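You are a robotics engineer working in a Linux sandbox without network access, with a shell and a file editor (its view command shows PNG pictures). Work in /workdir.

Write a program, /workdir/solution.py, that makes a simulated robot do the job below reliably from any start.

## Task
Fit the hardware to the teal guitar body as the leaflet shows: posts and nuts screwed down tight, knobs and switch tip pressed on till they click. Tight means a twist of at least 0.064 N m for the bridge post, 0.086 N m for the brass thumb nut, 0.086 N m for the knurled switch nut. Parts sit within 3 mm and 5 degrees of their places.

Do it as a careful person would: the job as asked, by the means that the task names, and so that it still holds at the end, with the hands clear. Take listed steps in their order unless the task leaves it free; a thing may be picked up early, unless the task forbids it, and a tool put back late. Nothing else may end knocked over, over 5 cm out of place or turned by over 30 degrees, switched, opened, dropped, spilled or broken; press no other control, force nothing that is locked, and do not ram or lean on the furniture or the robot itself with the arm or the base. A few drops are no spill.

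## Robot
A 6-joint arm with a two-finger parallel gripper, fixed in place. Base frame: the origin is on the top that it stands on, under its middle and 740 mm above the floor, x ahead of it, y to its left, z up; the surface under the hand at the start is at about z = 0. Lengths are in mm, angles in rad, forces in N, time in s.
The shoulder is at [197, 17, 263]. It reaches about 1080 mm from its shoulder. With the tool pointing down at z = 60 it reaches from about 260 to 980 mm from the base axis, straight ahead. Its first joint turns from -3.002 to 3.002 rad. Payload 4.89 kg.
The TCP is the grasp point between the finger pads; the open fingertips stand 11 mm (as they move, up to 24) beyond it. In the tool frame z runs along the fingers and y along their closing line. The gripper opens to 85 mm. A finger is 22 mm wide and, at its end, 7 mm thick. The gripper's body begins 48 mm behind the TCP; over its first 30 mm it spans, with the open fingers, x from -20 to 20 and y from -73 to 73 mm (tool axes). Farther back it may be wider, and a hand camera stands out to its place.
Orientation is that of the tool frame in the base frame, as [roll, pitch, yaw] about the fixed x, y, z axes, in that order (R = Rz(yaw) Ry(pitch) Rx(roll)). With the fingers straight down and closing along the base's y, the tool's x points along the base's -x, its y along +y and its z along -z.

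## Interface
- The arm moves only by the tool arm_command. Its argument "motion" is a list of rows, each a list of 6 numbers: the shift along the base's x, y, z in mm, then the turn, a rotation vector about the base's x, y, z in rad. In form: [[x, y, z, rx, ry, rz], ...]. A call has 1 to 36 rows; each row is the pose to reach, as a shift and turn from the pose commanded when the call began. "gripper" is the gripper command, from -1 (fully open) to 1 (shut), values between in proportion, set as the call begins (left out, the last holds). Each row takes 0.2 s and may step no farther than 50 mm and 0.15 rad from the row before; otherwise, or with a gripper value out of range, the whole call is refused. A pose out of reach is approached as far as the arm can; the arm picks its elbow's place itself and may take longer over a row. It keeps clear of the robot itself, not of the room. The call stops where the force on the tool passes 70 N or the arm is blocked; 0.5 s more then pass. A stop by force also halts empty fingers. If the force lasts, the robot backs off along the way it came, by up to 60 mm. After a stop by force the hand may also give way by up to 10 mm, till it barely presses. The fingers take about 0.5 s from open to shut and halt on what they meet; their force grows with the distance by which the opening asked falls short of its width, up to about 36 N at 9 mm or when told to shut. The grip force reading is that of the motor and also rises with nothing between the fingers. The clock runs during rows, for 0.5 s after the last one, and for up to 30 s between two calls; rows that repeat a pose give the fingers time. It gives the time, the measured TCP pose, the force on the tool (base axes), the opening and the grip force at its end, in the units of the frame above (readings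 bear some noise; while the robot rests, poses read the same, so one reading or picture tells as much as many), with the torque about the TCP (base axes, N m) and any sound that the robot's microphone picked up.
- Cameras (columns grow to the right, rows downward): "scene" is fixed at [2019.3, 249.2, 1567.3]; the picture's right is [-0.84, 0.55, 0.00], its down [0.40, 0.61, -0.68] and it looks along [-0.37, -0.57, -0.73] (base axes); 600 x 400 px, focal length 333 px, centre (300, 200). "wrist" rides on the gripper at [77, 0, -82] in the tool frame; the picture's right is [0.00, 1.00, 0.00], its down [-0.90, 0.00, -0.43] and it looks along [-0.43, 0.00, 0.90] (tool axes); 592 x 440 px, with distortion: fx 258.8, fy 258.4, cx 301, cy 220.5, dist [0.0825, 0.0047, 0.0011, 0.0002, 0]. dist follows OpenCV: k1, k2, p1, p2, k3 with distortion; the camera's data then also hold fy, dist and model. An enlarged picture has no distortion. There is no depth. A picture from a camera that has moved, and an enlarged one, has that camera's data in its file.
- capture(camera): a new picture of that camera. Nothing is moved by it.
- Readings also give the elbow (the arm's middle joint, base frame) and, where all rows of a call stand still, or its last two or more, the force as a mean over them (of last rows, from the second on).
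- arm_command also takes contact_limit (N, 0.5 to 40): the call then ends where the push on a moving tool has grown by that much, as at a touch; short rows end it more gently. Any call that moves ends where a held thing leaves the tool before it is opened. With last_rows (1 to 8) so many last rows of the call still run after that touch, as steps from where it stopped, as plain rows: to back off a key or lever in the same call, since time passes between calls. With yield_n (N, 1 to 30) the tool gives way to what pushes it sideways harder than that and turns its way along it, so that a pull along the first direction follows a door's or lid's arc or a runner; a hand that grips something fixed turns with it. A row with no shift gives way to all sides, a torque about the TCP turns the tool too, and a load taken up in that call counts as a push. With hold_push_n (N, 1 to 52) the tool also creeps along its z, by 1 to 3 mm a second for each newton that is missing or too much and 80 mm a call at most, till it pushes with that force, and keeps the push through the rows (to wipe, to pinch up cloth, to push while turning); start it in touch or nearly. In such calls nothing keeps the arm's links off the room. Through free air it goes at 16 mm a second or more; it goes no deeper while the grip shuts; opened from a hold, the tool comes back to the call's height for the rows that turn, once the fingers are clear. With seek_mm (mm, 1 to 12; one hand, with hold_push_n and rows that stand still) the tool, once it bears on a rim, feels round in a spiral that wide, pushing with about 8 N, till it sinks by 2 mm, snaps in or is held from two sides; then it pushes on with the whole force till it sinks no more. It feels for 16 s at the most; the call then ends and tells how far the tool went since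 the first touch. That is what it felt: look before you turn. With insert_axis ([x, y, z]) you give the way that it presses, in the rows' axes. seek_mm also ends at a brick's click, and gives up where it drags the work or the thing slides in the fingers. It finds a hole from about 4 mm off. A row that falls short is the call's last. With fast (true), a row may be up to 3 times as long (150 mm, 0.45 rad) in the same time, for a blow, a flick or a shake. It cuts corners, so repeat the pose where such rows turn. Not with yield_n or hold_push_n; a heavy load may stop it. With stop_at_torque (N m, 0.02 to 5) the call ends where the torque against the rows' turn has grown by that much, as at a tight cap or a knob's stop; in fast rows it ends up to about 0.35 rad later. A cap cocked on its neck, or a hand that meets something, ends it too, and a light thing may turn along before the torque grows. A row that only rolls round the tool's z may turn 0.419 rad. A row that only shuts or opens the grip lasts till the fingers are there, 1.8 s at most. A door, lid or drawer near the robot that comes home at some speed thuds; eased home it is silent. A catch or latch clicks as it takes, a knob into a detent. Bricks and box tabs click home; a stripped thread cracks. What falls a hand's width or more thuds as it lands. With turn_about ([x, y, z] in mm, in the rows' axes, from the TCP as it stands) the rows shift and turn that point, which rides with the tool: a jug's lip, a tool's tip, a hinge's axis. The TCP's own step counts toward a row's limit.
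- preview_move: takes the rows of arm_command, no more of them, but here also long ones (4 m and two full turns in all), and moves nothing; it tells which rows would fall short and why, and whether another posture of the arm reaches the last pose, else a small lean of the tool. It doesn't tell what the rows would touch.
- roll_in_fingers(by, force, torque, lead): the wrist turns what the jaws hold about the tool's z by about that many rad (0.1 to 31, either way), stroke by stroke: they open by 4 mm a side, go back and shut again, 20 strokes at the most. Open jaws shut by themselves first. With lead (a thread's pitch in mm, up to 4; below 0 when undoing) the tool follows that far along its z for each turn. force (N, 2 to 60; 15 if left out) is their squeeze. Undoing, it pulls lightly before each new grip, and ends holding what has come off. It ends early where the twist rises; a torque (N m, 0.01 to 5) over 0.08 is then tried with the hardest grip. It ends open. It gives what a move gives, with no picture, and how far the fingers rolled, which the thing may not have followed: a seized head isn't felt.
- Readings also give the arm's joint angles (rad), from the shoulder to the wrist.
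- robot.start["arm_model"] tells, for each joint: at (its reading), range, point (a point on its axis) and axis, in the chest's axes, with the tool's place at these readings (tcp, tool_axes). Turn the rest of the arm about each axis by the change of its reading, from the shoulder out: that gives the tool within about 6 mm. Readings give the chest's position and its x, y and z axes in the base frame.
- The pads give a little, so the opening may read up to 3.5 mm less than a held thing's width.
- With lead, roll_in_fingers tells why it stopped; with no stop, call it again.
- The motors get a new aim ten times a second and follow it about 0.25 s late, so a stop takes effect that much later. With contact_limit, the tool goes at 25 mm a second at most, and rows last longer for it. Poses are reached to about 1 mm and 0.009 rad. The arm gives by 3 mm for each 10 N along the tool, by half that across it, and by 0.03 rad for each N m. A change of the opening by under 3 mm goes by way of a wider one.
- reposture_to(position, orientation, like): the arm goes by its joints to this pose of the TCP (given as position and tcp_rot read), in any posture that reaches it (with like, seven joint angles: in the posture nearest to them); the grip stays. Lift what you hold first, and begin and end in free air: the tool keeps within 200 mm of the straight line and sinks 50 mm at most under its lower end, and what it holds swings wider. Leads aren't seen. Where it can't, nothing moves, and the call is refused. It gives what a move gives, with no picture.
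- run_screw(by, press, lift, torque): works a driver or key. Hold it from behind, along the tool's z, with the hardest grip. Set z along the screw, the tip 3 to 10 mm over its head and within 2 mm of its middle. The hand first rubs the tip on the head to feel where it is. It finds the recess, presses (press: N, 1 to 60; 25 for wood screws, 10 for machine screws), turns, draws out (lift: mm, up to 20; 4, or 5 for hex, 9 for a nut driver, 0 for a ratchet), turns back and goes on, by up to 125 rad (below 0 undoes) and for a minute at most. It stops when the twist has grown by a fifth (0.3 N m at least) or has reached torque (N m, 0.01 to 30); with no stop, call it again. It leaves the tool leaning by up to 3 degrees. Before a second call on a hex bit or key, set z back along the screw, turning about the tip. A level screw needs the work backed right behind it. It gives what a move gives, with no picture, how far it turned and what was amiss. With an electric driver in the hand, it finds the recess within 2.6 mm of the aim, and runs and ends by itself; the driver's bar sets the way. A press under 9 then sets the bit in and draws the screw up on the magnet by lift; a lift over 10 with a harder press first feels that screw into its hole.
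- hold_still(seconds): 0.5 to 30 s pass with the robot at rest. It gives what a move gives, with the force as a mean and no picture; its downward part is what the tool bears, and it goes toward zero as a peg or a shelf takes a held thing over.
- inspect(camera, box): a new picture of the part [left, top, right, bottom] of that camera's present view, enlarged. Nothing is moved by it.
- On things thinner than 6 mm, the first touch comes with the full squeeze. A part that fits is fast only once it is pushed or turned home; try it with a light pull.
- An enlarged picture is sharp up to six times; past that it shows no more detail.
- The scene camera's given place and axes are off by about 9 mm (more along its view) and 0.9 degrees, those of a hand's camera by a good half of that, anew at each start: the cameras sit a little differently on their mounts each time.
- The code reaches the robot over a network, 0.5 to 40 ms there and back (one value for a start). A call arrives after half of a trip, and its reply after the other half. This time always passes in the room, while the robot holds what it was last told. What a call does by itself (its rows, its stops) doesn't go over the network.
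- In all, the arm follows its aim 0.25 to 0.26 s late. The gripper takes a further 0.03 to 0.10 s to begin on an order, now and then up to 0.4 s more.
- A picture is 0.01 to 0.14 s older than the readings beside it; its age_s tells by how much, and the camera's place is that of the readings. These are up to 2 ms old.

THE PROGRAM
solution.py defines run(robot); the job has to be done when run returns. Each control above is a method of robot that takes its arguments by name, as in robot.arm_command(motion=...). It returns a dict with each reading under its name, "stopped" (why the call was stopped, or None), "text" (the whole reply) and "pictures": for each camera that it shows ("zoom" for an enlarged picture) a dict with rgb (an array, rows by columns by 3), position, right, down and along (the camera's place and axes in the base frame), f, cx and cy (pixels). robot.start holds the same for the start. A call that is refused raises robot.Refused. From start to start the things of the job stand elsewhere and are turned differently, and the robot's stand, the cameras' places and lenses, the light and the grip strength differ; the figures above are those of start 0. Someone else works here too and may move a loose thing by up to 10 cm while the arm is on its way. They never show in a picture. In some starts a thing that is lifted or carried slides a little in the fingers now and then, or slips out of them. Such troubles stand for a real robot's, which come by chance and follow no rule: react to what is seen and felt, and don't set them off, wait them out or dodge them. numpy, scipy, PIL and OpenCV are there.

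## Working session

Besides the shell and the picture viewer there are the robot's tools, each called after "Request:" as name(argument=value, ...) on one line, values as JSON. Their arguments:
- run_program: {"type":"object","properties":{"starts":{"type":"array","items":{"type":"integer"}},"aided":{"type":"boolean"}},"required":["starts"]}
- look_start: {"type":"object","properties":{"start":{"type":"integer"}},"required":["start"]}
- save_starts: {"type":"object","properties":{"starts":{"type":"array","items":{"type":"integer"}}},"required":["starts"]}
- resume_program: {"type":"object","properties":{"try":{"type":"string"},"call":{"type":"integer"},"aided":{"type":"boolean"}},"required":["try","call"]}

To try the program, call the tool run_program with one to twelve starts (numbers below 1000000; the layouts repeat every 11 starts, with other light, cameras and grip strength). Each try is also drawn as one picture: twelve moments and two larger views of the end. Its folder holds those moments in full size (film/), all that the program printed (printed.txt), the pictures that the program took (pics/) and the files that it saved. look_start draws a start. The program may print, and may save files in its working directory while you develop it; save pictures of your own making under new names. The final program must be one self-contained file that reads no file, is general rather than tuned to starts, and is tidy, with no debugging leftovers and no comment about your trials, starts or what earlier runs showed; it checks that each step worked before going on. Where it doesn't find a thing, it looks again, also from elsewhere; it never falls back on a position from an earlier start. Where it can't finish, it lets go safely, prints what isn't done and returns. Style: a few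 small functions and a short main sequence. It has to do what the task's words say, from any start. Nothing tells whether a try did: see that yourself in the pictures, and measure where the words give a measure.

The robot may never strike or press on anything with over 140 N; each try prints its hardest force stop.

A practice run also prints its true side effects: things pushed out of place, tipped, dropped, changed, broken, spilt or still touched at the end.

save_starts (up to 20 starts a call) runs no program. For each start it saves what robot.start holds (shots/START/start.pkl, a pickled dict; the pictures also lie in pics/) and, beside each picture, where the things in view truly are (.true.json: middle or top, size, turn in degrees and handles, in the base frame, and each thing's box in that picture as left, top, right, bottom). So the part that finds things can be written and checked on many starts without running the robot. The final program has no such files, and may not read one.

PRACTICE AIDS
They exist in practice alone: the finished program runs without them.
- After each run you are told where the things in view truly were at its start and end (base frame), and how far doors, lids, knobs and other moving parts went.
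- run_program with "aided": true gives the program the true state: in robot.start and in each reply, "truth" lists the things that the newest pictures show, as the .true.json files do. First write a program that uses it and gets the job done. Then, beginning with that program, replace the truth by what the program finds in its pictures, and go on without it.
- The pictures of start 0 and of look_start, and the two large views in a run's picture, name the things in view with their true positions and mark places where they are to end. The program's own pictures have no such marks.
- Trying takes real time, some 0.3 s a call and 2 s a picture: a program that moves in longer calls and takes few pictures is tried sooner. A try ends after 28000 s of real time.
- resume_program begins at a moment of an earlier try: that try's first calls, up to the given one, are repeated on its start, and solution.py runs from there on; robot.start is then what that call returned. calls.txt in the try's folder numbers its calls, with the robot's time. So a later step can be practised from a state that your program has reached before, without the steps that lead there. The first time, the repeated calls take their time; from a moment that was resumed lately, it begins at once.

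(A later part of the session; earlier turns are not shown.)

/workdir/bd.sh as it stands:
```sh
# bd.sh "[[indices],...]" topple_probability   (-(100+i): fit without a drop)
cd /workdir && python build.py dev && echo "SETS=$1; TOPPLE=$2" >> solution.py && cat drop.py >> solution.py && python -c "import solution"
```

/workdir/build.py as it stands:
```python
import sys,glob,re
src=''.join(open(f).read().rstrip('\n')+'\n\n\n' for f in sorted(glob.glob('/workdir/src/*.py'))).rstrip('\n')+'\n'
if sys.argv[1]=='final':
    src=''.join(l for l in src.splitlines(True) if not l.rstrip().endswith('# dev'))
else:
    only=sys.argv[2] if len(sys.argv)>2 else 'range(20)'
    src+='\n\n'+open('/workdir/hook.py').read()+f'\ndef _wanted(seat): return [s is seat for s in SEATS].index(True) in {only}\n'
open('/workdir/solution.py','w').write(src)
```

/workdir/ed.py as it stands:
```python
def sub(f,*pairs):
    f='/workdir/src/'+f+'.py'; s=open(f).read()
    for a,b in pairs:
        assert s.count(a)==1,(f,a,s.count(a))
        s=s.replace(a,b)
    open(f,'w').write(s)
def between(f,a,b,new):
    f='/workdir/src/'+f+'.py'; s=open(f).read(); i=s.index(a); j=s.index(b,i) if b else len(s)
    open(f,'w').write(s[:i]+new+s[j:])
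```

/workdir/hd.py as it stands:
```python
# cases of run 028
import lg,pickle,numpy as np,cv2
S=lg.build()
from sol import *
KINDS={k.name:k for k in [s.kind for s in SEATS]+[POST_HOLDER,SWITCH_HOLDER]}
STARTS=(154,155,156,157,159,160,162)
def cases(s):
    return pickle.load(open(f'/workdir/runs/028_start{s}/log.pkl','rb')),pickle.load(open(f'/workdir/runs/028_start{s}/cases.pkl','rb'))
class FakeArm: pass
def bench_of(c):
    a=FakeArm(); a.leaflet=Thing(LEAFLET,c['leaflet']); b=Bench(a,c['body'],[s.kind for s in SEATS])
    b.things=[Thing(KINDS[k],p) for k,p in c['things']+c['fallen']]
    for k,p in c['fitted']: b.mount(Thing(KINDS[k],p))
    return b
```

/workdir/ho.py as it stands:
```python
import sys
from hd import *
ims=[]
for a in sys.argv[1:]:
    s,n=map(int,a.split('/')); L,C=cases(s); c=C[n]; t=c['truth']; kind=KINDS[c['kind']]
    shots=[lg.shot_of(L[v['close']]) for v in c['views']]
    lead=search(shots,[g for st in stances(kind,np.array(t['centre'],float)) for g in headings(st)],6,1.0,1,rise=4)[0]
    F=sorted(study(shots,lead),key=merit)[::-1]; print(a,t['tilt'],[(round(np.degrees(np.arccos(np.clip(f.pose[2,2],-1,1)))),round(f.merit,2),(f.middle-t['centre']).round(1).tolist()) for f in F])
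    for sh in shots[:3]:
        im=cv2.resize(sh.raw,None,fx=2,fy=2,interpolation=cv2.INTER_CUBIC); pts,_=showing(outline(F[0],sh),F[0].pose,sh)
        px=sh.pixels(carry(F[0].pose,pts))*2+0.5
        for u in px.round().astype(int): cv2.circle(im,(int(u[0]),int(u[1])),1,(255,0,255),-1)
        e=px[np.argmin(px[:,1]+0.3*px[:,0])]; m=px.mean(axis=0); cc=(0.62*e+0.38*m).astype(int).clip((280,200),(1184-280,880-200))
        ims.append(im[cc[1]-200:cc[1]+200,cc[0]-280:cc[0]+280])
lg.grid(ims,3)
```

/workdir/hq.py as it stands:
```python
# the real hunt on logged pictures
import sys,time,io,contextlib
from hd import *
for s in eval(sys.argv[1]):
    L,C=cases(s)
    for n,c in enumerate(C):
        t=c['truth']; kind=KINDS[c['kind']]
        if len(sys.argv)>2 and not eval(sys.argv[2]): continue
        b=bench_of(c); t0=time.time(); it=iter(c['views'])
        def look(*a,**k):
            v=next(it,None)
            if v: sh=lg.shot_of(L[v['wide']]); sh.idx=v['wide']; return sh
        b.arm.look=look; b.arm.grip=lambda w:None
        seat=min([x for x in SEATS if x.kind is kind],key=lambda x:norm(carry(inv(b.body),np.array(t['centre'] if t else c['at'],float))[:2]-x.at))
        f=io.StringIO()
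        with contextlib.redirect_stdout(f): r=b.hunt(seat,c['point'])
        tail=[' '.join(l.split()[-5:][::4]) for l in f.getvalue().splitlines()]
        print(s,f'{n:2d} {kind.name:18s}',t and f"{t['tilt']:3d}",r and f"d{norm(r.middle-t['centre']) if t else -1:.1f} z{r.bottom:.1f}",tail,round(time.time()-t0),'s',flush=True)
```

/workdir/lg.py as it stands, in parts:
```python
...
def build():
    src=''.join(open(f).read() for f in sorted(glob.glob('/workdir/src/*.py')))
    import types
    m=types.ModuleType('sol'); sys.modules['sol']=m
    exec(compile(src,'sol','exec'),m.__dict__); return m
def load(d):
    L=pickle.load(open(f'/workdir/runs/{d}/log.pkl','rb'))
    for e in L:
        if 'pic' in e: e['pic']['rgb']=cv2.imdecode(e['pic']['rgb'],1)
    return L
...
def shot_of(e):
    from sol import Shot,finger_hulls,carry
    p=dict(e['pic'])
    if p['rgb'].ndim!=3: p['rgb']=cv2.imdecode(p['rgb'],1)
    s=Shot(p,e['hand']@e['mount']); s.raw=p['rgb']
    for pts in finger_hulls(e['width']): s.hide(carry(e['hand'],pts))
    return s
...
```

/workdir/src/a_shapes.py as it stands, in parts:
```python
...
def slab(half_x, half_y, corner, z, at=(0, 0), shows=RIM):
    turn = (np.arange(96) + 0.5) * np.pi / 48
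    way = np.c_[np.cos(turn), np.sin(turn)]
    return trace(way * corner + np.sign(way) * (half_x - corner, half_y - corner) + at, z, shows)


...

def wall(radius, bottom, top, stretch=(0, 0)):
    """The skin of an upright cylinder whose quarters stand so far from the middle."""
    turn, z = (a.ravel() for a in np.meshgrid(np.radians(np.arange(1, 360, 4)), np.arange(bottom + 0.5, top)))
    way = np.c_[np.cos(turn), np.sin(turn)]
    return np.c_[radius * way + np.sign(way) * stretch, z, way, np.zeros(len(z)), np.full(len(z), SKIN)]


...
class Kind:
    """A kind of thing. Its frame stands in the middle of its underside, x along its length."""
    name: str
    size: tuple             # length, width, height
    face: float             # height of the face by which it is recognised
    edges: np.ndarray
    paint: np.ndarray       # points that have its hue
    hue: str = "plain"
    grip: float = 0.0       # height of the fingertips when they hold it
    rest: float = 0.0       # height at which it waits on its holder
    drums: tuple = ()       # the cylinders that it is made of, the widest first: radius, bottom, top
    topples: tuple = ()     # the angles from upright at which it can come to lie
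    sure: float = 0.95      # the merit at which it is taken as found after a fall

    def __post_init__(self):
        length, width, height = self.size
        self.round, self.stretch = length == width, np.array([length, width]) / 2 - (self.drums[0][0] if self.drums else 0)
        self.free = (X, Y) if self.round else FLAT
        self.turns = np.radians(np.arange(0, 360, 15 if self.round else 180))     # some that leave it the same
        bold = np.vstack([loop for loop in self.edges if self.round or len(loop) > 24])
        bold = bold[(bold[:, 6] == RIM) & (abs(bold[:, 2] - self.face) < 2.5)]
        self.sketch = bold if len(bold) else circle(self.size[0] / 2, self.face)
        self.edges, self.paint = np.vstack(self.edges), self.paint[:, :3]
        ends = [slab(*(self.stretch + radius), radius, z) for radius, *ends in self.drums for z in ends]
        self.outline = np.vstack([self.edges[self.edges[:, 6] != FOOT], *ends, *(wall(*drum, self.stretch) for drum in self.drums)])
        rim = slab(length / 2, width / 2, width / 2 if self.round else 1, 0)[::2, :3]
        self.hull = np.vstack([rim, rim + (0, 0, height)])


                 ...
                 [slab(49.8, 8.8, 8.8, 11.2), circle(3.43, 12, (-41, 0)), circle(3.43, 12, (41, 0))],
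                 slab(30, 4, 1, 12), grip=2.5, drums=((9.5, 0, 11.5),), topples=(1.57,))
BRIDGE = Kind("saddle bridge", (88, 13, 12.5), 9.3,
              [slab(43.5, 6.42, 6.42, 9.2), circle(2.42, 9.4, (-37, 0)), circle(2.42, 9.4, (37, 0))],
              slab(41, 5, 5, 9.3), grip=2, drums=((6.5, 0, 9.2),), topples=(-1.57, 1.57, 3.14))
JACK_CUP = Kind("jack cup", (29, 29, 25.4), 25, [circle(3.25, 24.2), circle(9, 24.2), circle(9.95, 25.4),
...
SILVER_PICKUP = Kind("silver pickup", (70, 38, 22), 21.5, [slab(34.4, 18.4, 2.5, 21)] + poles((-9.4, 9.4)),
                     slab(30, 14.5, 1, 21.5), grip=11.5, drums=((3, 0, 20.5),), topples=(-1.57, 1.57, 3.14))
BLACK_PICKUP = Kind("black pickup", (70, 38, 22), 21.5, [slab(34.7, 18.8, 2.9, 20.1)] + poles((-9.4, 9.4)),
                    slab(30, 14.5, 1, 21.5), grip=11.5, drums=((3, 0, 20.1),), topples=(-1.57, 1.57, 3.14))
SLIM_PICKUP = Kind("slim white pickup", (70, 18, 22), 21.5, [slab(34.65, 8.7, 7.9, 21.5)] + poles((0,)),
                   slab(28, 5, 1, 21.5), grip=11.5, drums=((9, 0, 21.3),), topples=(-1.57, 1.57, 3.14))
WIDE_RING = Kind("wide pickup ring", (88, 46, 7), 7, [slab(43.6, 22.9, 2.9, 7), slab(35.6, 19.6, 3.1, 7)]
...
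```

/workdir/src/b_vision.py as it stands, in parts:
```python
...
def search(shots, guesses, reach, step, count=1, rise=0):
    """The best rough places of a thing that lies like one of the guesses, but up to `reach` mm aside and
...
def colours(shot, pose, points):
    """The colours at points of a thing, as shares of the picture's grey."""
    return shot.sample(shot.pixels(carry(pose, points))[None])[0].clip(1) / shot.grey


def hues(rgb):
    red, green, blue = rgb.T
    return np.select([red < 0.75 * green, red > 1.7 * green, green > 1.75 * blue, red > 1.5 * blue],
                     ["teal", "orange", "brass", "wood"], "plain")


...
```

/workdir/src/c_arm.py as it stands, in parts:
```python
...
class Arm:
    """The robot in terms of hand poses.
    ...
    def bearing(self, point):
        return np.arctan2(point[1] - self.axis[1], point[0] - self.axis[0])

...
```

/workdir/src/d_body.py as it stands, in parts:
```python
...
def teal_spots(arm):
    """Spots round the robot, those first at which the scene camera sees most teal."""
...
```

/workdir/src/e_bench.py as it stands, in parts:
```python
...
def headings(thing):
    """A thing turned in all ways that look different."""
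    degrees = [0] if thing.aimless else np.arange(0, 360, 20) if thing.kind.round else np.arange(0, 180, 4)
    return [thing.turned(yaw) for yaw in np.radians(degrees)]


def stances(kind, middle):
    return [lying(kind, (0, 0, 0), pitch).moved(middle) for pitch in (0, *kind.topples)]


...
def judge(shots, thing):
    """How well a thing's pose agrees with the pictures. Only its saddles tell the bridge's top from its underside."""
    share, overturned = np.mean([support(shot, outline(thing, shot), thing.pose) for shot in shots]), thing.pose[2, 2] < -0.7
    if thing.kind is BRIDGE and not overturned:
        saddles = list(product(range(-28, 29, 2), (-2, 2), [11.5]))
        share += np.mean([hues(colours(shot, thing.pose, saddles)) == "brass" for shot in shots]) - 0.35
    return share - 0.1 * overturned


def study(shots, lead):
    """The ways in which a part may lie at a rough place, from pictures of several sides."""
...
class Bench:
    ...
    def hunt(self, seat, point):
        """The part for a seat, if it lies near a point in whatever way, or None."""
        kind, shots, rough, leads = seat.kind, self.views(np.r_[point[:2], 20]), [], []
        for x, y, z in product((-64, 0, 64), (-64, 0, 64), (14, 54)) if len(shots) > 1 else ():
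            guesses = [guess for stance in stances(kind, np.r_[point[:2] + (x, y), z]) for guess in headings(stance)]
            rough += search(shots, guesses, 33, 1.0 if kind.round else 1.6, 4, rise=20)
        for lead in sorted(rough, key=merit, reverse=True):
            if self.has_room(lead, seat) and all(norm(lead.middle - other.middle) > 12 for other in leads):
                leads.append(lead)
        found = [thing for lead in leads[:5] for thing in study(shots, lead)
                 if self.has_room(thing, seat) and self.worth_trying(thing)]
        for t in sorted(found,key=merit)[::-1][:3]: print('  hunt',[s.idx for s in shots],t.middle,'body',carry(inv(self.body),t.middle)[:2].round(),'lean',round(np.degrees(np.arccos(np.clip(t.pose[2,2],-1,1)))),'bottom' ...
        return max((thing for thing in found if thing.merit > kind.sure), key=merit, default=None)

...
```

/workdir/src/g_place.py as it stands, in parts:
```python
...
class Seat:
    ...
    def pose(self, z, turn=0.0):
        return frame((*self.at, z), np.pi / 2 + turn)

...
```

View /workdir/v/a.png

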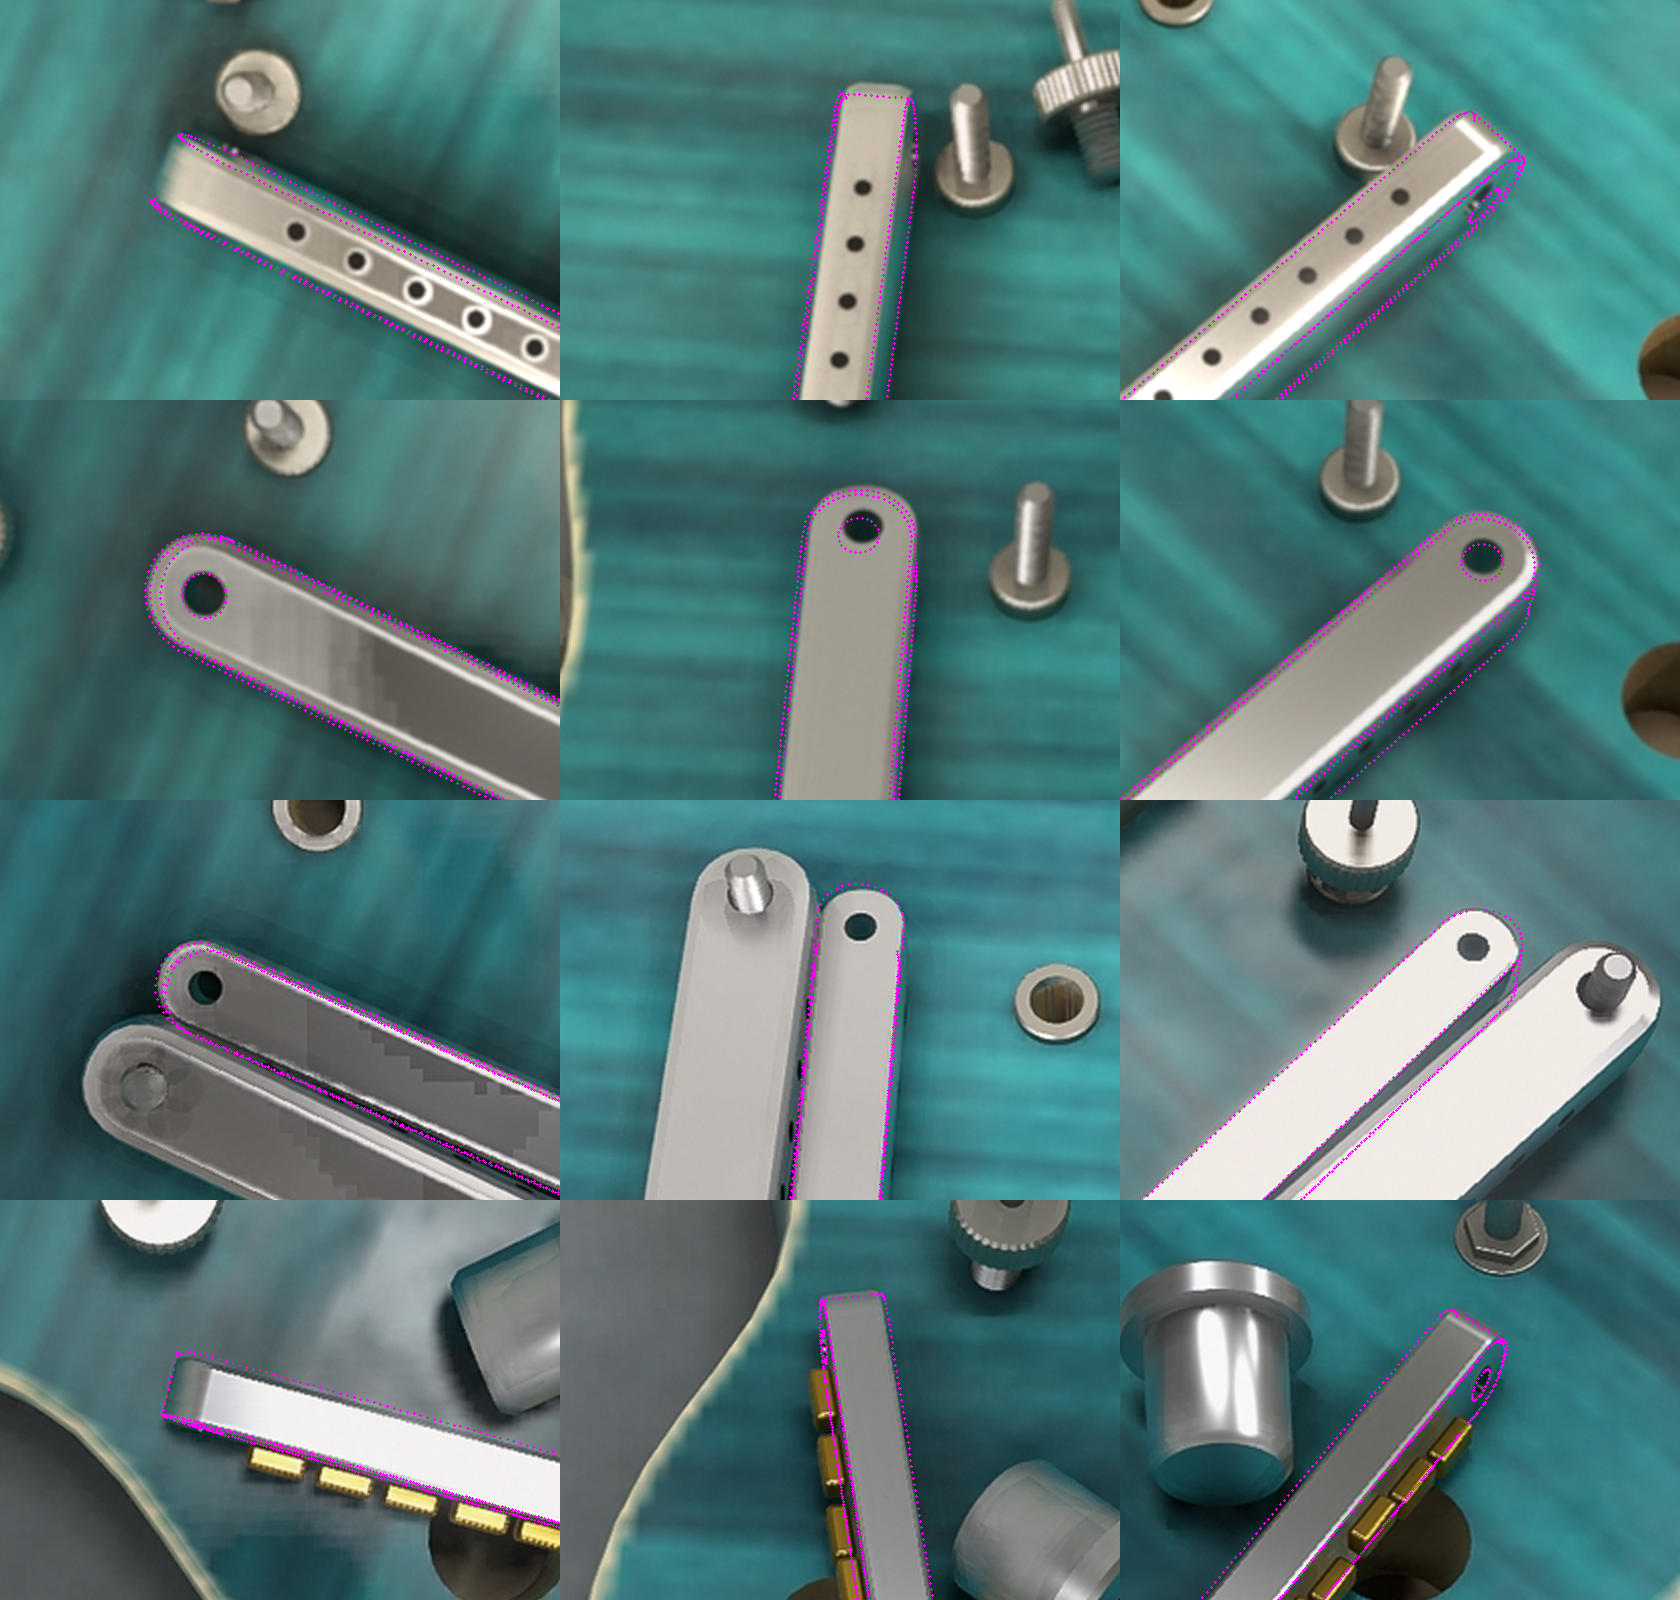

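```bash
cd /workdir && pkill -f hq.py; python - <<'E'
from ed import *
sub('a_shapes',
("""    topples: tuple = ()     #""","""    stretch: tuple = (0, 0)     # how far their quarters stand from its middle
    topples: tuple = ()     #"""),
("self.round, self.stretch = length == width, np.array([length, width]) / 2 - (self.drums[0][0] if self.drums else 0)","self.round = length == width"),
("slab(*(self.stretch + radius), radius, z)","slab(*np.add(self.stretch, radius), radius, z)"),
("drums=((9.5, 0, 11.5),),","drums=((8.8, 0.8, 11.2),), stretch=(41, 0),"),
("drums=((6.5, 0, 9.2),),","drums=((6.3, 0.7, 9.2),), stretch=(37.1, 0),"),
("drums=((9, 0, 21.3),),","drums=((8.8, 0.3, 21.5),), stretch=(25.9, 0),"),
("drums=((3, 0, 20.5),),","drums=((2.5, 0.5, 21),), stretch=(31.9, 15.9),"),
("drums=((3, 0, 20.1),),","drums=((2.9, 0.3, 20.1),), stretch=(31.8, 15.9),"),
("def wall(radius, bottom, top, stretch=(0, 0)):","def wall(radius, bottom, top, stretch=(0, 0)):"))
E
export OMP_NUM_THREADS=1 OPENBLAS_NUM_THREADS=1; (python ho.py 159/2 156/2 162/4 159/7 > o1.txt &); python ho.py 157/5 155/4 154/7 157/11 155/6; cat o1.txt;  bash bd.sh "[[0,2,3,16],[0,1,5,6],[9,10,12,13],[7,8,15,10],[-100,-101,6,2,15],[5,-110,13,16,15]]" 0.8
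```

```text
157/5 180 [(170, np.float64(1.22), [0.4, -1.2, 1.4]), (170, np.float64(1.22), [0.4, -1.2, 1.4]), (0, np.float64(1.0), [0.5, -0.2, 2.8]), (174, np.float64(0.98), [0.7, -0.4, 3.5])]
155/4 90 [(90, np.float64(1.21), [-0.6, 0.9, -0.3]), (170, np.float64(0.84), [-1.5, 0.9, -0.9]), (90, np.float64(0.74), [-0.9, 3.5, -0.3]), (25, np.float64(0.64), [-0.5, 1.4, 1.0])]
154/7 180 [(180, np.float64(1.14), [0.5, -0.8, -0.3]), (106, np.float64(1.06), [0.7, -2.4, -3.3]), (0, np.float64(1.02), [0.5, -0.6, -0.2]), (74, np.float64(0.95), [0.5, -2.3, -2.5])]
157/11 15 [(15, np.float64(1.24), [0.1, -0.1, 0.7]), (169, np.float64(0.93), [0.0, -0.1, -1.2]), (90, np.float64(0.57), [0.2, -8.4, -5.0]), (117, np.float64(0.54), [0.7, -13.8, -1.7])]
155/6 44 [(44, np.float64(1.53), [0.5, -0.4, -0.2]), (136, np.float64(1.37), [0.5, -0.3, -0.3]), (136, np.float64(1.36), [0.4, -0.3, -0.3]), (122, np.float64(1.11), [0.1, -0.4, -0.2])]
159/2 90 [(90, np.float64(1.27), [-0.1, 0.3, 0.1]), (36, np.float64(0.9), [0.7, -1.0, -0.6])]
156/2 180 [(0, np.float64(1.47), [0.4, 0.2, 0.0]), (65, np.float64(0.87), [0.4, -1.0, 3.1])]
162/4 3 [(180, np.float64(1.08), [0.6, 0.6, -3.1]), (0, np.float64(1.04), [0.9, 0.3, -0.5]), (110, np.float64(0.62), [1.8, 0.6, -2.9]), (90, np.float64(0.5), [-1.3, 0.2, 0.1])]
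159/7 90 [(90, np.float64(1.26), [0.5, 0.1, -0.3]), (90, np.float64(1.13), [0.0, -0.4, 0.1]), (157, np.float64(0.73), [1.2, 1.8, 3.1]), (27, np.float64(0.61), [-0.0, 1.5, 2.3])]
```

```bash
cd /workdir && cat > hb.py <<'E'
import sys
from hd import *
for s in STARTS:
  L,C=cases(s)
  for n,c in enumerate(C):
    t=c['truth']; kind=KINDS[c['kind']]
    if kind is not BRIDGE or not t: continue
    shots=[lg.shot_of(L[v['wide']]) for v in c['views']]
    lead=search(shots,[g for st in stances(kind,np.array(t['centre'],float)) for g in headings(st)],6,1.0,1,rise=4)[0]
    print(s,n,t['tilt'])
    for f in sorted(study(shots,lead),key=merit)[::-1]:
        o=[]
        for ys in ((-2,2),(0,)):
            P=list(product(range(-28, 29, 2), ys, [11.5])); o.append(np.array([np.mean(hues(colours(sh,f.pose,P))=='brass') for sh in shots]))
        print('   ',round(np.degrees(np.arccos(np.clip(f.pose[2,2],-1,1)))),round(f.merit,2),*o)
E
python hb.py
```

```text
154 5 0
    180 1.25 [0.   0.36 0.   0.05] [0.   0.55 0.   0.  ]
    180 1.24 [0.   0.36 0.   0.05] [0.   0.55 0.   0.  ]
    180 1.24 [0.   0.36 0.   0.07] [0.   0.55 0.   0.  ]
    0 1.21 [0.   0.4  0.   0.19] [0.   0.41 0.   0.24]
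155 4 90
    90 1.38 [0.24 0.93 0.83 0.  ] [0.24 0.93 0.9  0.  ]
    170 0.93 [0.  0.  0.4 0. ] [0.   0.   0.07 0.  ]
    101 0.84 [0. 0. 0. 0.] [0. 0. 0. 0.]
    27 0.73 [0.   0.07 0.   0.  ] [0. 0. 0. 0.]
157 5 180
    170 1.27 [0. 0. 0. 0.] [0. 0. 0. 0.]
    170 1.26 [0. 0. 0. 0.] [0. 0. 0. 0.]
    175 1.12 [0. 0. 0. 0.] [0. 0. 0. 0.]
    0 1.05 [0. 0. 0. 0.] [0. 0. 0. 0.]
159 5 0
    0 1.18 [0.17 0.38 0.33 0.  ] [0.1  0.38 0.31 0.  ]
    180 1.12 [0.14 0.34 0.   0.  ] [0.14 0.55 0.   0.  ]
    180 1.12 [0.14 0.34 0.   0.  ] [0.14 0.55 0.   0.  ]
    180 1.1 [0.16 0.33 0.   0.05] [0.14 0.52 0.   0.  ]
160 5 0
    0 1.39 [0.4  0.43 0.41 0.41] [0.38 0.45 0.52 0.48]
    180 1.26 [0.38 0.4  0.07 0.38] [0.48 0.38 0.   0.34]
    160 1.22 [0.19 0.24 0.38 0.17] [0.07 0.1  0.41 0.17]
    161 1.22 [0.19 0.22 0.29 0.17] [0.1  0.14 0.38 0.24]
162 4 3
    0 1.15 [0.4  0.45 0.02 0.14] [0.55 0.55 0.03 0.24]
    180 1.13 [0.36 0.31 0.   0.  ] [0.48 0.34 0.   0.  ]
    90 0.62 [0.   0.05 0.   0.09] [0.  0.  0.  0.1]
    90 0.6 [0. 0. 0. 0.] [0. 0. 0. 0.]
```

```bash
cd /workdir && sed -i 's/for ys in ((-2,2),(0,)):/for k in (1.15,1.3):/; s/P=list(product(range(-28, 29, 2), ys, \[11.5\])); o.append(np.array(\[np.mean(hues(colours(sh,f.pose,P))==.brass.) for sh in shots\]))/P=list(product(range(-28, 29, 2), (-2,0,2), [11.5])); o.append(np.array([np.mean(colours(sh,f.pose,P)@(1,0,-k)>0) for sh in shots]))/' hb.py && python hb.py
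```

```text
154 5 0
    180 1.25 [0.43 0.61 0.06 0.1 ] [0.02 0.55 0.   0.08]
    180 1.24 [0.43 0.6  0.06 0.1 ] [0.02 0.55 0.   0.08]
    180 1.24 [0.43 0.62 0.01 0.11] [0.05 0.59 0.   0.08]
    0 1.21 [0.43 0.67 0.41 0.7 ] [0.01 0.6  0.2  0.57]
155 4 90
    90 1.38 [0.94 1.   0.99 0.13] [0.92 1.   0.98 0.  ]
    170 0.93 [0.   0.01 0.61 0.  ] [0.   0.   0.55 0.  ]
    101 0.84 [0. 0. 0. 0.] [0. 0. 0. 0.]
    27 0.73 [0.18 0.33 0.31 0.  ] [0.08 0.31 0.24 0.  ]
157 5 180
    170 1.27 [0.   0.   0.83 0.  ] [0. 0. 0. 0.]
    170 1.26 [0.   0.   0.83 0.  ] [0. 0. 0. 0.]
    175 1.12 [0. 0. 1. 0.] [0. 0. 0. 0.]
    0 1.05 [0.01 0.   1.   0.  ] [0. 0. 0. 0.]
159 5 0
    0 1.18 [0.48 0.64 0.85 0.3 ] [0.45 0.6  0.75 0.17]
    180 1.12 [0.49 0.59 0.24 0.05] [0.47 0.55 0.13 0.05]
    180 1.12 [0.48 0.61 0.24 0.06] [0.47 0.55 0.13 0.05]
    180 1.1 [0.49 0.61 0.36 0.07] [0.45 0.56 0.14 0.05]
160 5 0
    0 1.39 [0.59 0.69 0.69 0.68] [0.53 0.61 0.57 0.61]
    180 1.26 [0.56 0.71 0.09 0.74] [0.51 0.66 0.05 0.66]
    160 1.22 [0.24 0.29 0.56 0.36] [0.22 0.26 0.46 0.33]
    161 1.22 [0.25 0.3  0.49 0.36] [0.23 0.3  0.41 0.34]
162 4 3
    0 1.15 [0.59 0.68 0.45 0.61] [0.54 0.6  0.29 0.4 ]
    180 1.13 [0.59 0.61 0.09 0.  ] [0.55 0.48 0.05 0.  ]
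    90 0.62 [0.   0.16 0.08 0.49] [0.   0.14 0.   0.31]
    90 0.6 [0.   0.   0.06 0.  ] [0.   0.   0.05 0.  ]
```

```bash
cd /workdir && python - <<'E'
from ed import *
between('e_bench','    if thing.kind is BRIDGE and not','    return share - 0.1','''    if thing.kind is BRIDGE:
        saddles = list(product(range(-28, 29, 2), (-2, 0, 2), [11.5]))
        brass = np.mean([colours(shot, thing.pose, saddles) @ (1, 0, -1.3) > 0 for shot in shots])
        share += -brass if overturned else brass - 0.25
''')
sub('e_bench',("norm(lead.middle - other.middle) > 12 for","norm(lead.middle - other.middle) > 9 + kind.size[0] / 6 for"))
E
bash bd.sh "[[0,2,3,16],[0,1,5,6],[9,10,12,13],[7,8,15,10],[-100,-101,6,2,15],[5,-110,13,16,15]]" 0.8 && python - <<'E'
# offline check of the start-up search on saved starts
import lg,pickle,glob,numpy as np
S=lg.build()
class R: pass
for d in sorted(glob.glob('/workdir/shots/*/start.pkl'))[:12]:
    r=R(); r.start=pickle.load(open(d,'rb')); a=S.Arm(r); print(d.split('/')[-2],[int(np.degrees(a.bearing(s))) for s in S.teal_spots(a)[:10]])
E
```

```text
0 [-59, -50, -70, -40, -29, -80, 40, 50, 29, -19]
1 [-50, -59, -40, -70, -29, -80, 40, -20, 50, 29]
10 [-59, -70, -50, -80, -40, 90, 100, 119, -90, 110]
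100 [-59, -50, -40, -70, -29, -80, -20, 40, 29, 50]
1000 [-59, -50, -70, -80, -40, -29, 29, -110, 19, -119]
1001 [-50, -59, -40, -70, -29, -80, -20, 40, 29, -90]
1002 [-59, -70, -50, -80, -40, -90, 50, 40, -119, 59]
1003 [-59, -50, -70, -40, -80, -29, 40, 50, -90, 29]
1004 [-59, -50, -70, -40, -80, -29, 40, 29, -90, -110]
11 [-59, -70, -50, -80, -40, -90, -29, 40, 50, 29]
12 [-59, -70, -50, -80, -40, -90, 50, 40, -110, 59]
15 [29, 20, 40, 10, 50, -50, 0, -40, -59, 59]
```

Request:
run_program(starts=[163,164,165,166,167,168,169,170,171,172,173,174], aided=true)

```text
start 163: the program ran to its end; ended at 926 s after 410 calls; force stops 0; side effects: none; picture: runs/029_start163/film.png
truly, at the start (base frame, mm): black pickup middle [418.0, -177.0, 11.0], turned 80.0 degrees; wide pickup ring middle [310.0, -162.0, 4.0], turned 90.0 degrees; slim white pickup middle [455.0, -79.0, 11.0], turned 75.0 degrees; slim pickup ring middle [343.0, -100.0, 4.0], turned 87.0 degrees; silver pickup middle [411.0, -20.0, 11.0], turned 97.0 degrees; wide pickup ring middle [310.0, -18.0, 4.0], turned 90.0 degrees; saddle bridge middle [443.0, -684.0, 6.0], turned 79.0 degrees; tailpiece middle [424.0, -734.0, 6.0], turned 92.0 degrees; jack cup middle [401.0, -798.0, 13.0], turned 108.0 degrees; switch disc middle [215.0, -107.0, 21.0], turned 108.0 degrees; bridge post middle [221.0, -775.0, 19.0], turned 82.0 degrees; bridge post middle [227.0, -734.0, 19.0], turned 82.0 degrees; control knob middle [323.0, -689.0, 8.0], turned 66.0 degrees; control knob middle [297.0, -736.0, 8.0], turned 99.0 degrees; control knob middle [342.0, -803.0, 8.0], turned 118.0 degrees; control knob middle [292.0, -812.0, 8.0], turned 85.0 degrees
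truly, at the end (base frame, mm): black pickup middle [418.0, -177.0, 11.0], turned 81.0 degrees; wide pickup ring middle [310.0, -162.0, 4.0], turned 90.0 degrees; slim white pickup middle [310.0, -374.0, 43.0], turned -90.0 degrees; slim pickup ring middle [310.0, -375.0, 46.0], turned 90.0 degrees; silver pickup middle [311.0, -430.0, 43.0], turned 90.0 degrees; wide pickup ring middle [310.0, -430.0, 46.0], turned -90.0 degrees; saddle bridge middle [443.0, -684.0, 6.0], turned 79.0 degrees; tailpiece middle [424.0, -734.0, 6.0], turned 92.0 degrees; jack cup middle [401.0, -798.0, 13.0], turned 108.0 degrees; switch disc middle [215.0, -107.0, 21.0], turned 108.0 degrees; control knob middle [323.0, -689.0, 8.0], turned 66.0 degrees; control knob middle [297.0, -736.0, 8.0], turned 99.0 degrees; control knob middle [342.0, -803.0, 8.0], turned 118.0 degrees; knurled switch nut middle [199.0, -61.0, 16.0], turned 108.0 degrees; teal guitar body middle [312.0, -429.0, 35.0], turned 90.0 degrees; leaflet middle [13.0, -505.0, 133.0], turned 85.0 degrees
..............................................................................................................................................................................................................................................................................................................................................................................................................................................................................................................................................................................................................................................................................................................................................................................................................................................................................................................................................................................................................................................................................................................................................................................................................................................................................................................................................................................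.....................................................................................................................................................................................................................................................................................................................................................................................................................................................................................................................................................................................................................................................................................................................................................................................................................................................................................................................................................................................................................................................................................................................................................................................................................

start 164: the program ran to its end; ended at 969 s after 454 calls; force stops 0; side effects: none; picture: runs/029_start164/film.png
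truly, at the start (base frame, mm): black pickup middle [446.0, -185.0, 11.0], turned 82.0 degrees; wide pickup ring middle [301.0, -181.0, 4.0], turned 96.0 degrees; slim white pickup middle [454.0, -67.0, 11.0], turned 104.0 degrees; slim pickup ring middle [293.0, -76.0, 4.0], turned 68.0 degrees; silver pickup middle [447.0, 8.0, 11.0], turned 76.0 degrees; wide pickup ring middle [309.0, 9.0, 4.0], turned 90.0 degrees; saddle bridge middle [408.0, -665.0, 6.0], turned 89.0 degrees; tailpiece middle [390.0, -740.0, 6.0], turned 88.0 degrees; switch disc middle [198.0, -89.0, 21.0], turned 112.0 degrees; control knob middle [247.0, -667.0, 8.0], turned 86.0 degrees; control knob middle [369.0, -701.0, 8.0], turned 90.0 degrees; knurled switch nut middle [180.0, -45.0, 16.0], turned 112.0 degrees; switch tip middle [164.0, -6.0, 21.0], turned 112.0 degrees; teal guitar body middle [312.0, -429.0, 35.0], turned 90.0 degrees; switch parts holder middle [182.0, -50.0, 12.0], turned 112.0 degrees; leaflet middle [-6.0, -438.0, 133.0], turned 80.0 degrees
truly, at the end (base frame, mm): black pickup middle [446.0, -185.0, 11.0], turned 82.0 degrees; wide pickup ring middle [301.0, -181.0, 4.0], turned 96.0 degrees; slim white pickup middle [311.0, -375.0, 43.0], turned -90.0 degrees; slim pickup ring middle [310.0, -376.0, 46.0], turned 90.0 degrees; silver pickup middle [310.0, -430.0, 43.0], turned -90.0 degrees; wide pickup ring middle [309.0, -430.0, 46.0], turned 90.0 degrees; saddle bridge middle [408.0, -665.0, 6.0], turned 89.0 degrees; tailpiece middle [390.0, -740.0, 6.0], turned 88.0 degrees; jack cup middle [367.0, -816.0, 13.0], turned 65.0 degrees; switch disc middle [198.0, -89.0, 21.0], turned 112.0 degrees; control knob middle [247.0, -667.0, 8.0], turned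 86.0 degrees; control knob middle [369.0, -701.0, 8.0], turned 90.0 degrees; control knob middle [321.0, -803.0, 8.0], turned 92.0 degrees; teal guitar body middle [312.0, -429.0, 35.0], turned 90.0 degrees; leaflet middle [-6.0, -438.0, 133.0], turned 80.0 degrees
.....................................................................................................................................................................................................................................................................................................................................................................................................................................................................................................................................................................................................................................................................................................................................................................................................................................................................................................................................................................................................................................................................................................................................................................................................................................................................................................................................................................................................................................................................................................................................................................................................................................................................................................................................................................................................................................................................................................................................................................................................................................................................................................................................................................................................................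..............................................................................................................................................................................................................................................................................................................................................................................

start 165: the program ran to its end; ended at 947 s after 354 calls; force stops 0; side effects: none; picture: runs/029_start165/film.png
truly, at the start (base frame, mm): black pickup middle [426.0, -169.0, 11.0], turned 95.0 degrees; wide pickup ring middle [313.0, -147.0, 4.0], turned 88.0 degrees; slim white pickup middle [452.0, -58.0, 11.0], turned 97.0 degrees; slim pickup ring middle [341.0, -82.0, 4.0], turned 97.0 degrees; silver pickup middle [425.0, 6.0, 11.0], turned 87.0 degrees; wide pickup ring middle [296.0, -17.0, 4.0], turned 82.0 degrees; saddle bridge middle [423.0, -689.0, 6.0], turned 98.0 degrees; tailpiece middle [397.0, -754.0, 6.0], turned 71.0 degrees; jack cup middle [465.0, -813.0, 13.0], turned 116.0 degrees; control knob middle [304.0, -681.0, 8.0], turned 89.0 degrees; teal guitar body middle [312.0, -429.0, 35.0], turned 90.0 degrees; leaflet middle [19.0, -475.0, 133.0], turned 74.0 degrees
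truly, at the end (base frame, mm): black pickup middle [426.0, -169.0, 11.0], turned 95.0 degrees; wide pickup ring middle [313.0, -147.0, 4.0], turned 88.0 degrees; slim white pickup middle [452.0, -58.0, 11.0], turned 97.0 degrees; slim pickup ring middle [341.0, -82.0, 4.0], turned 97.0 degrees; silver pickup middle [425.0, 6.0, 11.0], turned 87.0 degrees; wide pickup ring middle [296.0, -17.0, 4.0], turned 82.0 degrees; saddle bridge middle [423.0, -689.0, 6.0], turned 98.0 degrees; tailpiece middle [309.0, -525.0, 52.0], turned 90.0 degrees; switch disc middle [190.0, -116.0, 21.0], turned 86.0 degrees; bridge post middle [272.0, -479.0, 47.0], turned 95.0 degrees; brass thumb nut middle [268.0, -525.0, 63.0], turned 85.0 degrees; control knob middle [304.0, -681.0, 8.0], turned 89.0 degrees; control knob middle [413.0, -565.0, 53.0], turned 14.0 degrees; knurled switch nut middle [193.0, -68.0, 16.0], turned 86.0 degrees; teal guitar body middle [311.0, -428.0, 35.0], turned 90.0 degrees; leaflet middle [19.0, -475.0, 133.0], turned 74.0 degrees
...................................................................................................................................................................................................................................................................................................................................................................................................................................................................................................................................................................................................................................................................................................................................................................................................................................................................................................................................................................................................................................................................................................................................................................................................................................................................................................................................................................................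................................................................................................................................................................................................................................................................................................................................................................................................................................................................................................................................................................................................................................................................................................................................................................................................................................................................................................................................................................................................................................................................................................................................................................................................................

start 166: the program ran to its end; ended at 639 s after 338 calls; force stops 0; side effects: none; picture: runs/029_start166/film.png
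truly, at the start (base frame, mm): black pickup middle [450.0, -164.0, 11.0], turned 98.0 degrees; wide pickup ring middle [279.0, -172.0, 4.0], turned 76.0 degrees; slim white pickup middle [455.0, -115.0, 11.0], turned 88.0 degrees; slim pickup ring middle [309.0, -81.0, 4.0], turned 92.0 degrees; silver pickup middle [438.0, 11.0, 11.0], turned 108.0 degrees; wide pickup ring middle [292.0, 0.0, 4.0], turned 121.0 degrees; saddle bridge middle [389.0, -696.0, 6.0], turned 111.0 degrees; tailpiece middle [404.0, -746.0, 6.0], turned 93.0 degrees; jack cup middle [398.0, -826.0, 13.0], turned 67.0 degrees; control knob middle [261.0, -702.0, 8.0], turned 54.0 degrees; control knob middle [326.0, -791.0, 8.0], turned 107.0 degrees; teal guitar body middle [312.0, -429.0, 35.0], turned 90.0 degrees
truly, at the end (base frame, mm): black pickup middle [450.0, -164.0, 11.0], turned 98.0 degrees; wide pickup ring middle [279.0, -172.0, 4.0], turned 76.0 degrees; slim white pickup middle [310.0, -374.0, 43.0], turned 90.0 degrees; slim pickup ring middle [310.0, -375.0, 46.0], turned 90.0 degrees; silver pickup middle [310.0, -430.0, 43.0], turned 90.0 degrees; wide pickup ring middle [310.0, -430.0, 46.0], turned 90.0 degrees; saddle bridge middle [389.0, -696.0, 6.0], turned 111.0 degrees; tailpiece middle [404.0, -746.0, 6.0], turned 93.0 degrees; switch disc middle [181.0, -119.0, 21.0], turned 89.0 degrees; control knob middle [261.0, -702.0, 8.0], turned 54.0 degrees; control knob middle [326.0, -791.0, 8.0], turned 107.0 degrees; knurled switch nut middle [181.0, -71.0, 16.0], turned 89.0 degrees; teal guitar body middle [312.0, -429.0, 35.0], turned 90.0 degrees; leaflet middle [17.0, -483.0, 133.0], turned 97.0 degrees
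................................................................................................................................................................................................................................................................................................................................................................................................................................................................................................................................................................................................................................................................................................................................................................................................................................................................................................................................................................................................................................................................................................................................................................................................................................................................................................................................................................................................................................................................................................................................................................................................................................................................................................................................................................................................................................................................................................................................................................................................................................................................................................................................................................................................................................................................................................................................................................................................................................................................................................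...................................................................................................

start 167: the program ran to its end; ended at 806 s after 396 calls; force stops 0; side effects: none; picture: runs/029_start167/film.png
truly, at the start (base frame, mm): black pickup middle [435.0, -162.0, 11.0], turned 91.0 degrees; wide pickup ring middle [287.0, -148.0, 4.0], turned 95.0 degrees; slim white pickup middle [436.0, -97.0, 11.0], turned 78.0 degrees; silver pickup middle [450.0, -10.0, 11.0], turned 107.0 degrees; wide pickup ring middle [326.0, 19.0, 4.0], turned 107.0 degrees; saddle bridge middle [422.0, -677.0, 6.0], turned 72.0 degrees; tailpiece middle [394.0, -755.0, 6.0], turned 70.0 degrees; teal guitar body middle [312.0, -429.0, 35.0], turned 90.0 degrees
truly, at the end (base frame, mm): black pickup middle [436.0, -159.0, 11.0], turned 90.0 degrees; wide pickup ring middle [310.0, -429.0, 46.0], turned 90.0 degrees; slim white pickup middle [310.0, -374.0, 43.0], turned -90.0 degrees; slim pickup ring middle [310.0, -374.0, 46.0], turned 91.0 degrees; silver pickup middle [310.0, -429.0, 43.0], turned 90.0 degrees; wide pickup ring middle [326.0, 19.0, 4.0], turned 107.0 degrees; saddle bridge middle [422.0, -677.0, 6.0], turned 72.0 degrees; tailpiece middle [394.0, -755.0, 6.0], turned 70.0 degrees; switch disc middle [165.0, -112.0, 21.0], turned 76.0 degrees; control knob middle [300.0, -675.0, 8.0], turned 62.0 degrees; control knob middle [295.0, -732.0, 8.0], turned 55.0 degrees; control knob middle [348.0, -817.0, 8.0], turned 120.0 degrees; teal guitar body middle [312.0, -429.0, 35.0], turned 90.0 degrees; leaflet middle [-7.0, -422.0, 133.0], turned 77.0 degrees
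................................................................................................................................................................................................................................................................................................................................................................................................................................................................................................................................................................................................................................................................................................................................................................................................................................................................................................................................................................................................................................................................................................................................................................................................................................................................................................................................................................................................................................................................................................................................................................................................................................................................................................................................................................................................................................................................................................................................................................................................................................................................................................................................................................................................................................................................................................................................................................................................................................................................................................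...................................................................................................

start 168: the program ran to its end; ended at 1859 s after 724 calls; force stops 0; side effects: none; picture: runs/029_start168/film.png
truly, at the start (base frame, mm): black pickup middle [423.0, -172.0, 11.0], turned 107.0 degrees; slim white pickup middle [407.0, -83.0, 11.0], turned 82.0 degrees; silver pickup middle [426.0, 7.0, 11.0], turned 67.0 degrees; wide pickup ring middle [314.0, 8.0, 3.0], turned 77.0 degrees; saddle bridge middle [401.0, -674.0, 6.0], turned 105.0 degrees; tailpiece middle [392.0, -736.0, 6.0], turned 79.0 degrees
truly, at the end (base frame, mm): black pickup middle [423.0, -172.0, 11.0], turned 107.0 degrees; wide pickup ring middle [323.0, -151.0, 3.0], turned 93.0 degrees; slim white pickup middle [407.0, -83.0, 11.0], turned 82.0 degrees; slim pickup ring middle [307.0, -68.0, 3.0], turned 101.0 degrees; silver pickup middle [426.0, 7.0, 11.0], turned 67.0 degrees; wide pickup ring middle [314.0, 8.0, 3.0], turned 77.0 degrees; saddle bridge middle [309.0, -505.0, 48.0], turned -83.0 degrees; tailpiece middle [310.0, -526.0, 52.0], turned -90.0 degrees; jack cup middle [471.0, -790.0, 12.0], turned 102.0 degrees; switch disc middle [209.0, -118.0, 21.0], turned 117.0 degrees; bridge post middle [347.0, -479.0, 47.0], turned 114.0 degrees; bridge post middle [273.0, -479.0, 47.0], turned 114.0 degrees; control knob middle [306.0, -736.0, 8.0], turned 120.0 degrees; control knob middle [402.0, -810.0, 8.0], turned 87.0 degrees; knurled switch nut middle [188.0, -75.0, 16.0], turned 117.0 degrees; switch tip middle [229.0, -293.0, 69.0], turned 80.0 degrees
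................................................................................................................................................................................................................................................................................................................................................................................................................................................................................................................................................................................................................................................................................................................................................................................................................................................................................................................................................................................................................................................................................................................................................................................................................................................................................................................................................................................................................................................................................................................................................................................................................................................................................................................................................................................................................................................................................................................................................................................................................................................................................................................................................................................................................................................................................................................................................................................................................................................................................................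...................................................................................................

start 169: the program ran to its end; ended at 2068 s after 883 calls; force stops 0; side effects: none; picture: runs/029_start169/film.png
truly, at the start (base frame, mm): black pickup middle [198.0, 405.0, 11.0], turned -172.0 degrees; wide pickup ring middle [226.0, 281.0, 4.0], turned -179.0 degrees; slim white pickup middle [130.0, 392.0, 11.0], turned -169.0 degrees; slim pickup ring middle [119.0, 289.0, 4.0], turned 178.0 degrees; silver pickup middle [50.0, 390.0, 11.0], turned -163.0 degrees; wide pickup ring middle [42.0, 267.0, 4.0], turned -176.0 degrees; saddle bridge middle [744.0, 351.0, 6.0], turned -180.0 degrees; tailpiece middle [806.0, 346.0, 6.0], turned 168.0 degrees; bridge post middle [689.0, 57.0, 19.0], turned -177.0 degrees; bridge post middle [647.0, 55.0, 19.0], turned -177.0 degrees; brass thumb nut middle [730.0, 60.0, 21.0], turned -177.0 degrees; brass thumb nut middle [772.0, 62.0, 21.0], turned -177.0 degrees; control knob middle [727.0, 271.0, 8.0], turned -174.0 degrees; control knob middle [749.0, 157.0, 8.0], turned -153.0 degrees; control knob middle [808.0, 197.0, 8.0], turned 163.0 degrees; control knob middle [870.0, 208.0, 8.0], turned 173.0 degrees
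truly, at the end (base frame, mm): black pickup middle [198.0, 405.0, 11.0], turned -172.0 degrees; wide pickup ring middle [226.0, 281.0, 4.0], turned -179.0 degrees; slim white pickup middle [130.0, 392.0, 11.0], turned -169.0 degrees; slim pickup ring middle [119.0, 289.0, 4.0], turned 178.0 degrees; silver pickup middle [50.0, 390.0, 11.0], turned -163.0 degrees; wide pickup ring middle [42.0, 267.0, 4.0], turned -176.0 degrees; saddle bridge middle [530.0, 260.0, 54.0], turned -180.0 degrees; tailpiece middle [807.0, 349.0, 6.0], turned 168.0 degrees; jack cup middle [767.0, 316.0, 13.0], turned -166.0 degrees; switch disc middle [181.0, 157.0, 21.0], turned -175.0 degrees; bridge post middle [530.0, 223.0, 47.0], turned 179.0 degrees; control knob middle [727.0, 271.0, 8.0], turned -174.0 degrees; knurled switch nut middle [133.0, 152.0, 16.0], turned -175.0 degrees; teal guitar body middle [479.0, 262.0, 35.0], turned 180.0 degrees; leaflet middle [390.0, -24.0, 133.0], turned 179.0 degrees
..........................................................................................................................................................................................................................................................................................................................................................................................................................................................................................................................................................................................................................................................................................................................................................................................................................................................................................................................................................................................................................................................................................................................................................................................................................................................................................................................................................................................................................................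.........................................................................................................................................................................................................................................................................................................................................................................................................................................................................................................................................................................................................................................................................................................................................................................................................................................................................................................................................................................................................................................................................................................................................................

start 170: the program ran to its end; ended at 1522 s after 626 calls; force stops 0; side effects: none; picture: runs/029_start170/film.png
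truly, at the start (base frame, mm): black pickup middle [442.0, -141.0, 11.0], turned 88.0 degrees; wide pickup ring middle [341.0, -180.0, 3.0], turned 95.0 degrees; slim white pickup middle [427.0, -67.0, 11.0], turned 109.0 degrees; slim pickup ring middle [302.0, -93.0, 3.0], turned 88.0 degrees; silver pickup middle [430.0, 0.0, 11.0], turned 96.0 degrees; wide pickup ring middle [310.0, -24.0, 3.0], turned 99.0 degrees; saddle bridge middle [419.0, -669.0, 6.0], turned 99.0 degrees; tailpiece middle [425.0, -730.0, 6.0], turned 92.0 degrees; switch disc middle [200.0, -135.0, 21.0], turned 95.0 degrees; knurled switch nut middle [196.0, -87.0, 16.0], turned 95.0 degrees; switch tip middle [192.0, -46.0, 21.0], turned 95.0 degrees; teal guitar body middle [312.0, -429.0, 34.0], turned 90.0 degrees; switch parts holder middle [196.0, -93.0, 12.0], turned 95.0 degrees; leaflet middle [20.0, -534.0, 133.0], turned 84.0 degrees
truly, at the end (base frame, mm): black pickup middle [442.0, -141.0, 11.0], turned 88.0 degrees; wide pickup ring middle [341.0, -180.0, 3.0], turned 95.0 degrees; slim white pickup middle [427.0, -67.0, 11.0], turned 109.0 degrees; slim pickup ring middle [302.0, -93.0, 3.0], turned 88.0 degrees; silver pickup middle [430.0, 0.0, 11.0], turned 96.0 degrees; wide pickup ring middle [310.0, -24.0, 3.0], turned 99.0 degrees; saddle bridge middle [310.0, -480.0, 56.0], turned 90.0 degrees; tailpiece middle [310.0, -526.0, 52.0], turned -90.0 degrees; switch disc middle [200.0, -135.0, 21.0], turned 95.0 degrees; bridge post middle [347.0, -480.0, 47.0], turned 76.0 degrees; bridge post middle [273.0, -479.0, 47.0], turned 80.0 degrees; control knob middle [312.0, -731.0, 8.0], turned 63.0 degrees; control knob middle [357.0, -795.0, 8.0], turned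 66.0 degrees; knurled switch nut middle [196.0, -87.0, 16.0], turned 95.0 degrees; switch tip middle [240.0, -75.0, 4.0], turned 31.0 degrees; teal guitar body middle [312.0, -429.0, 34.0], turned 90.0 degrees
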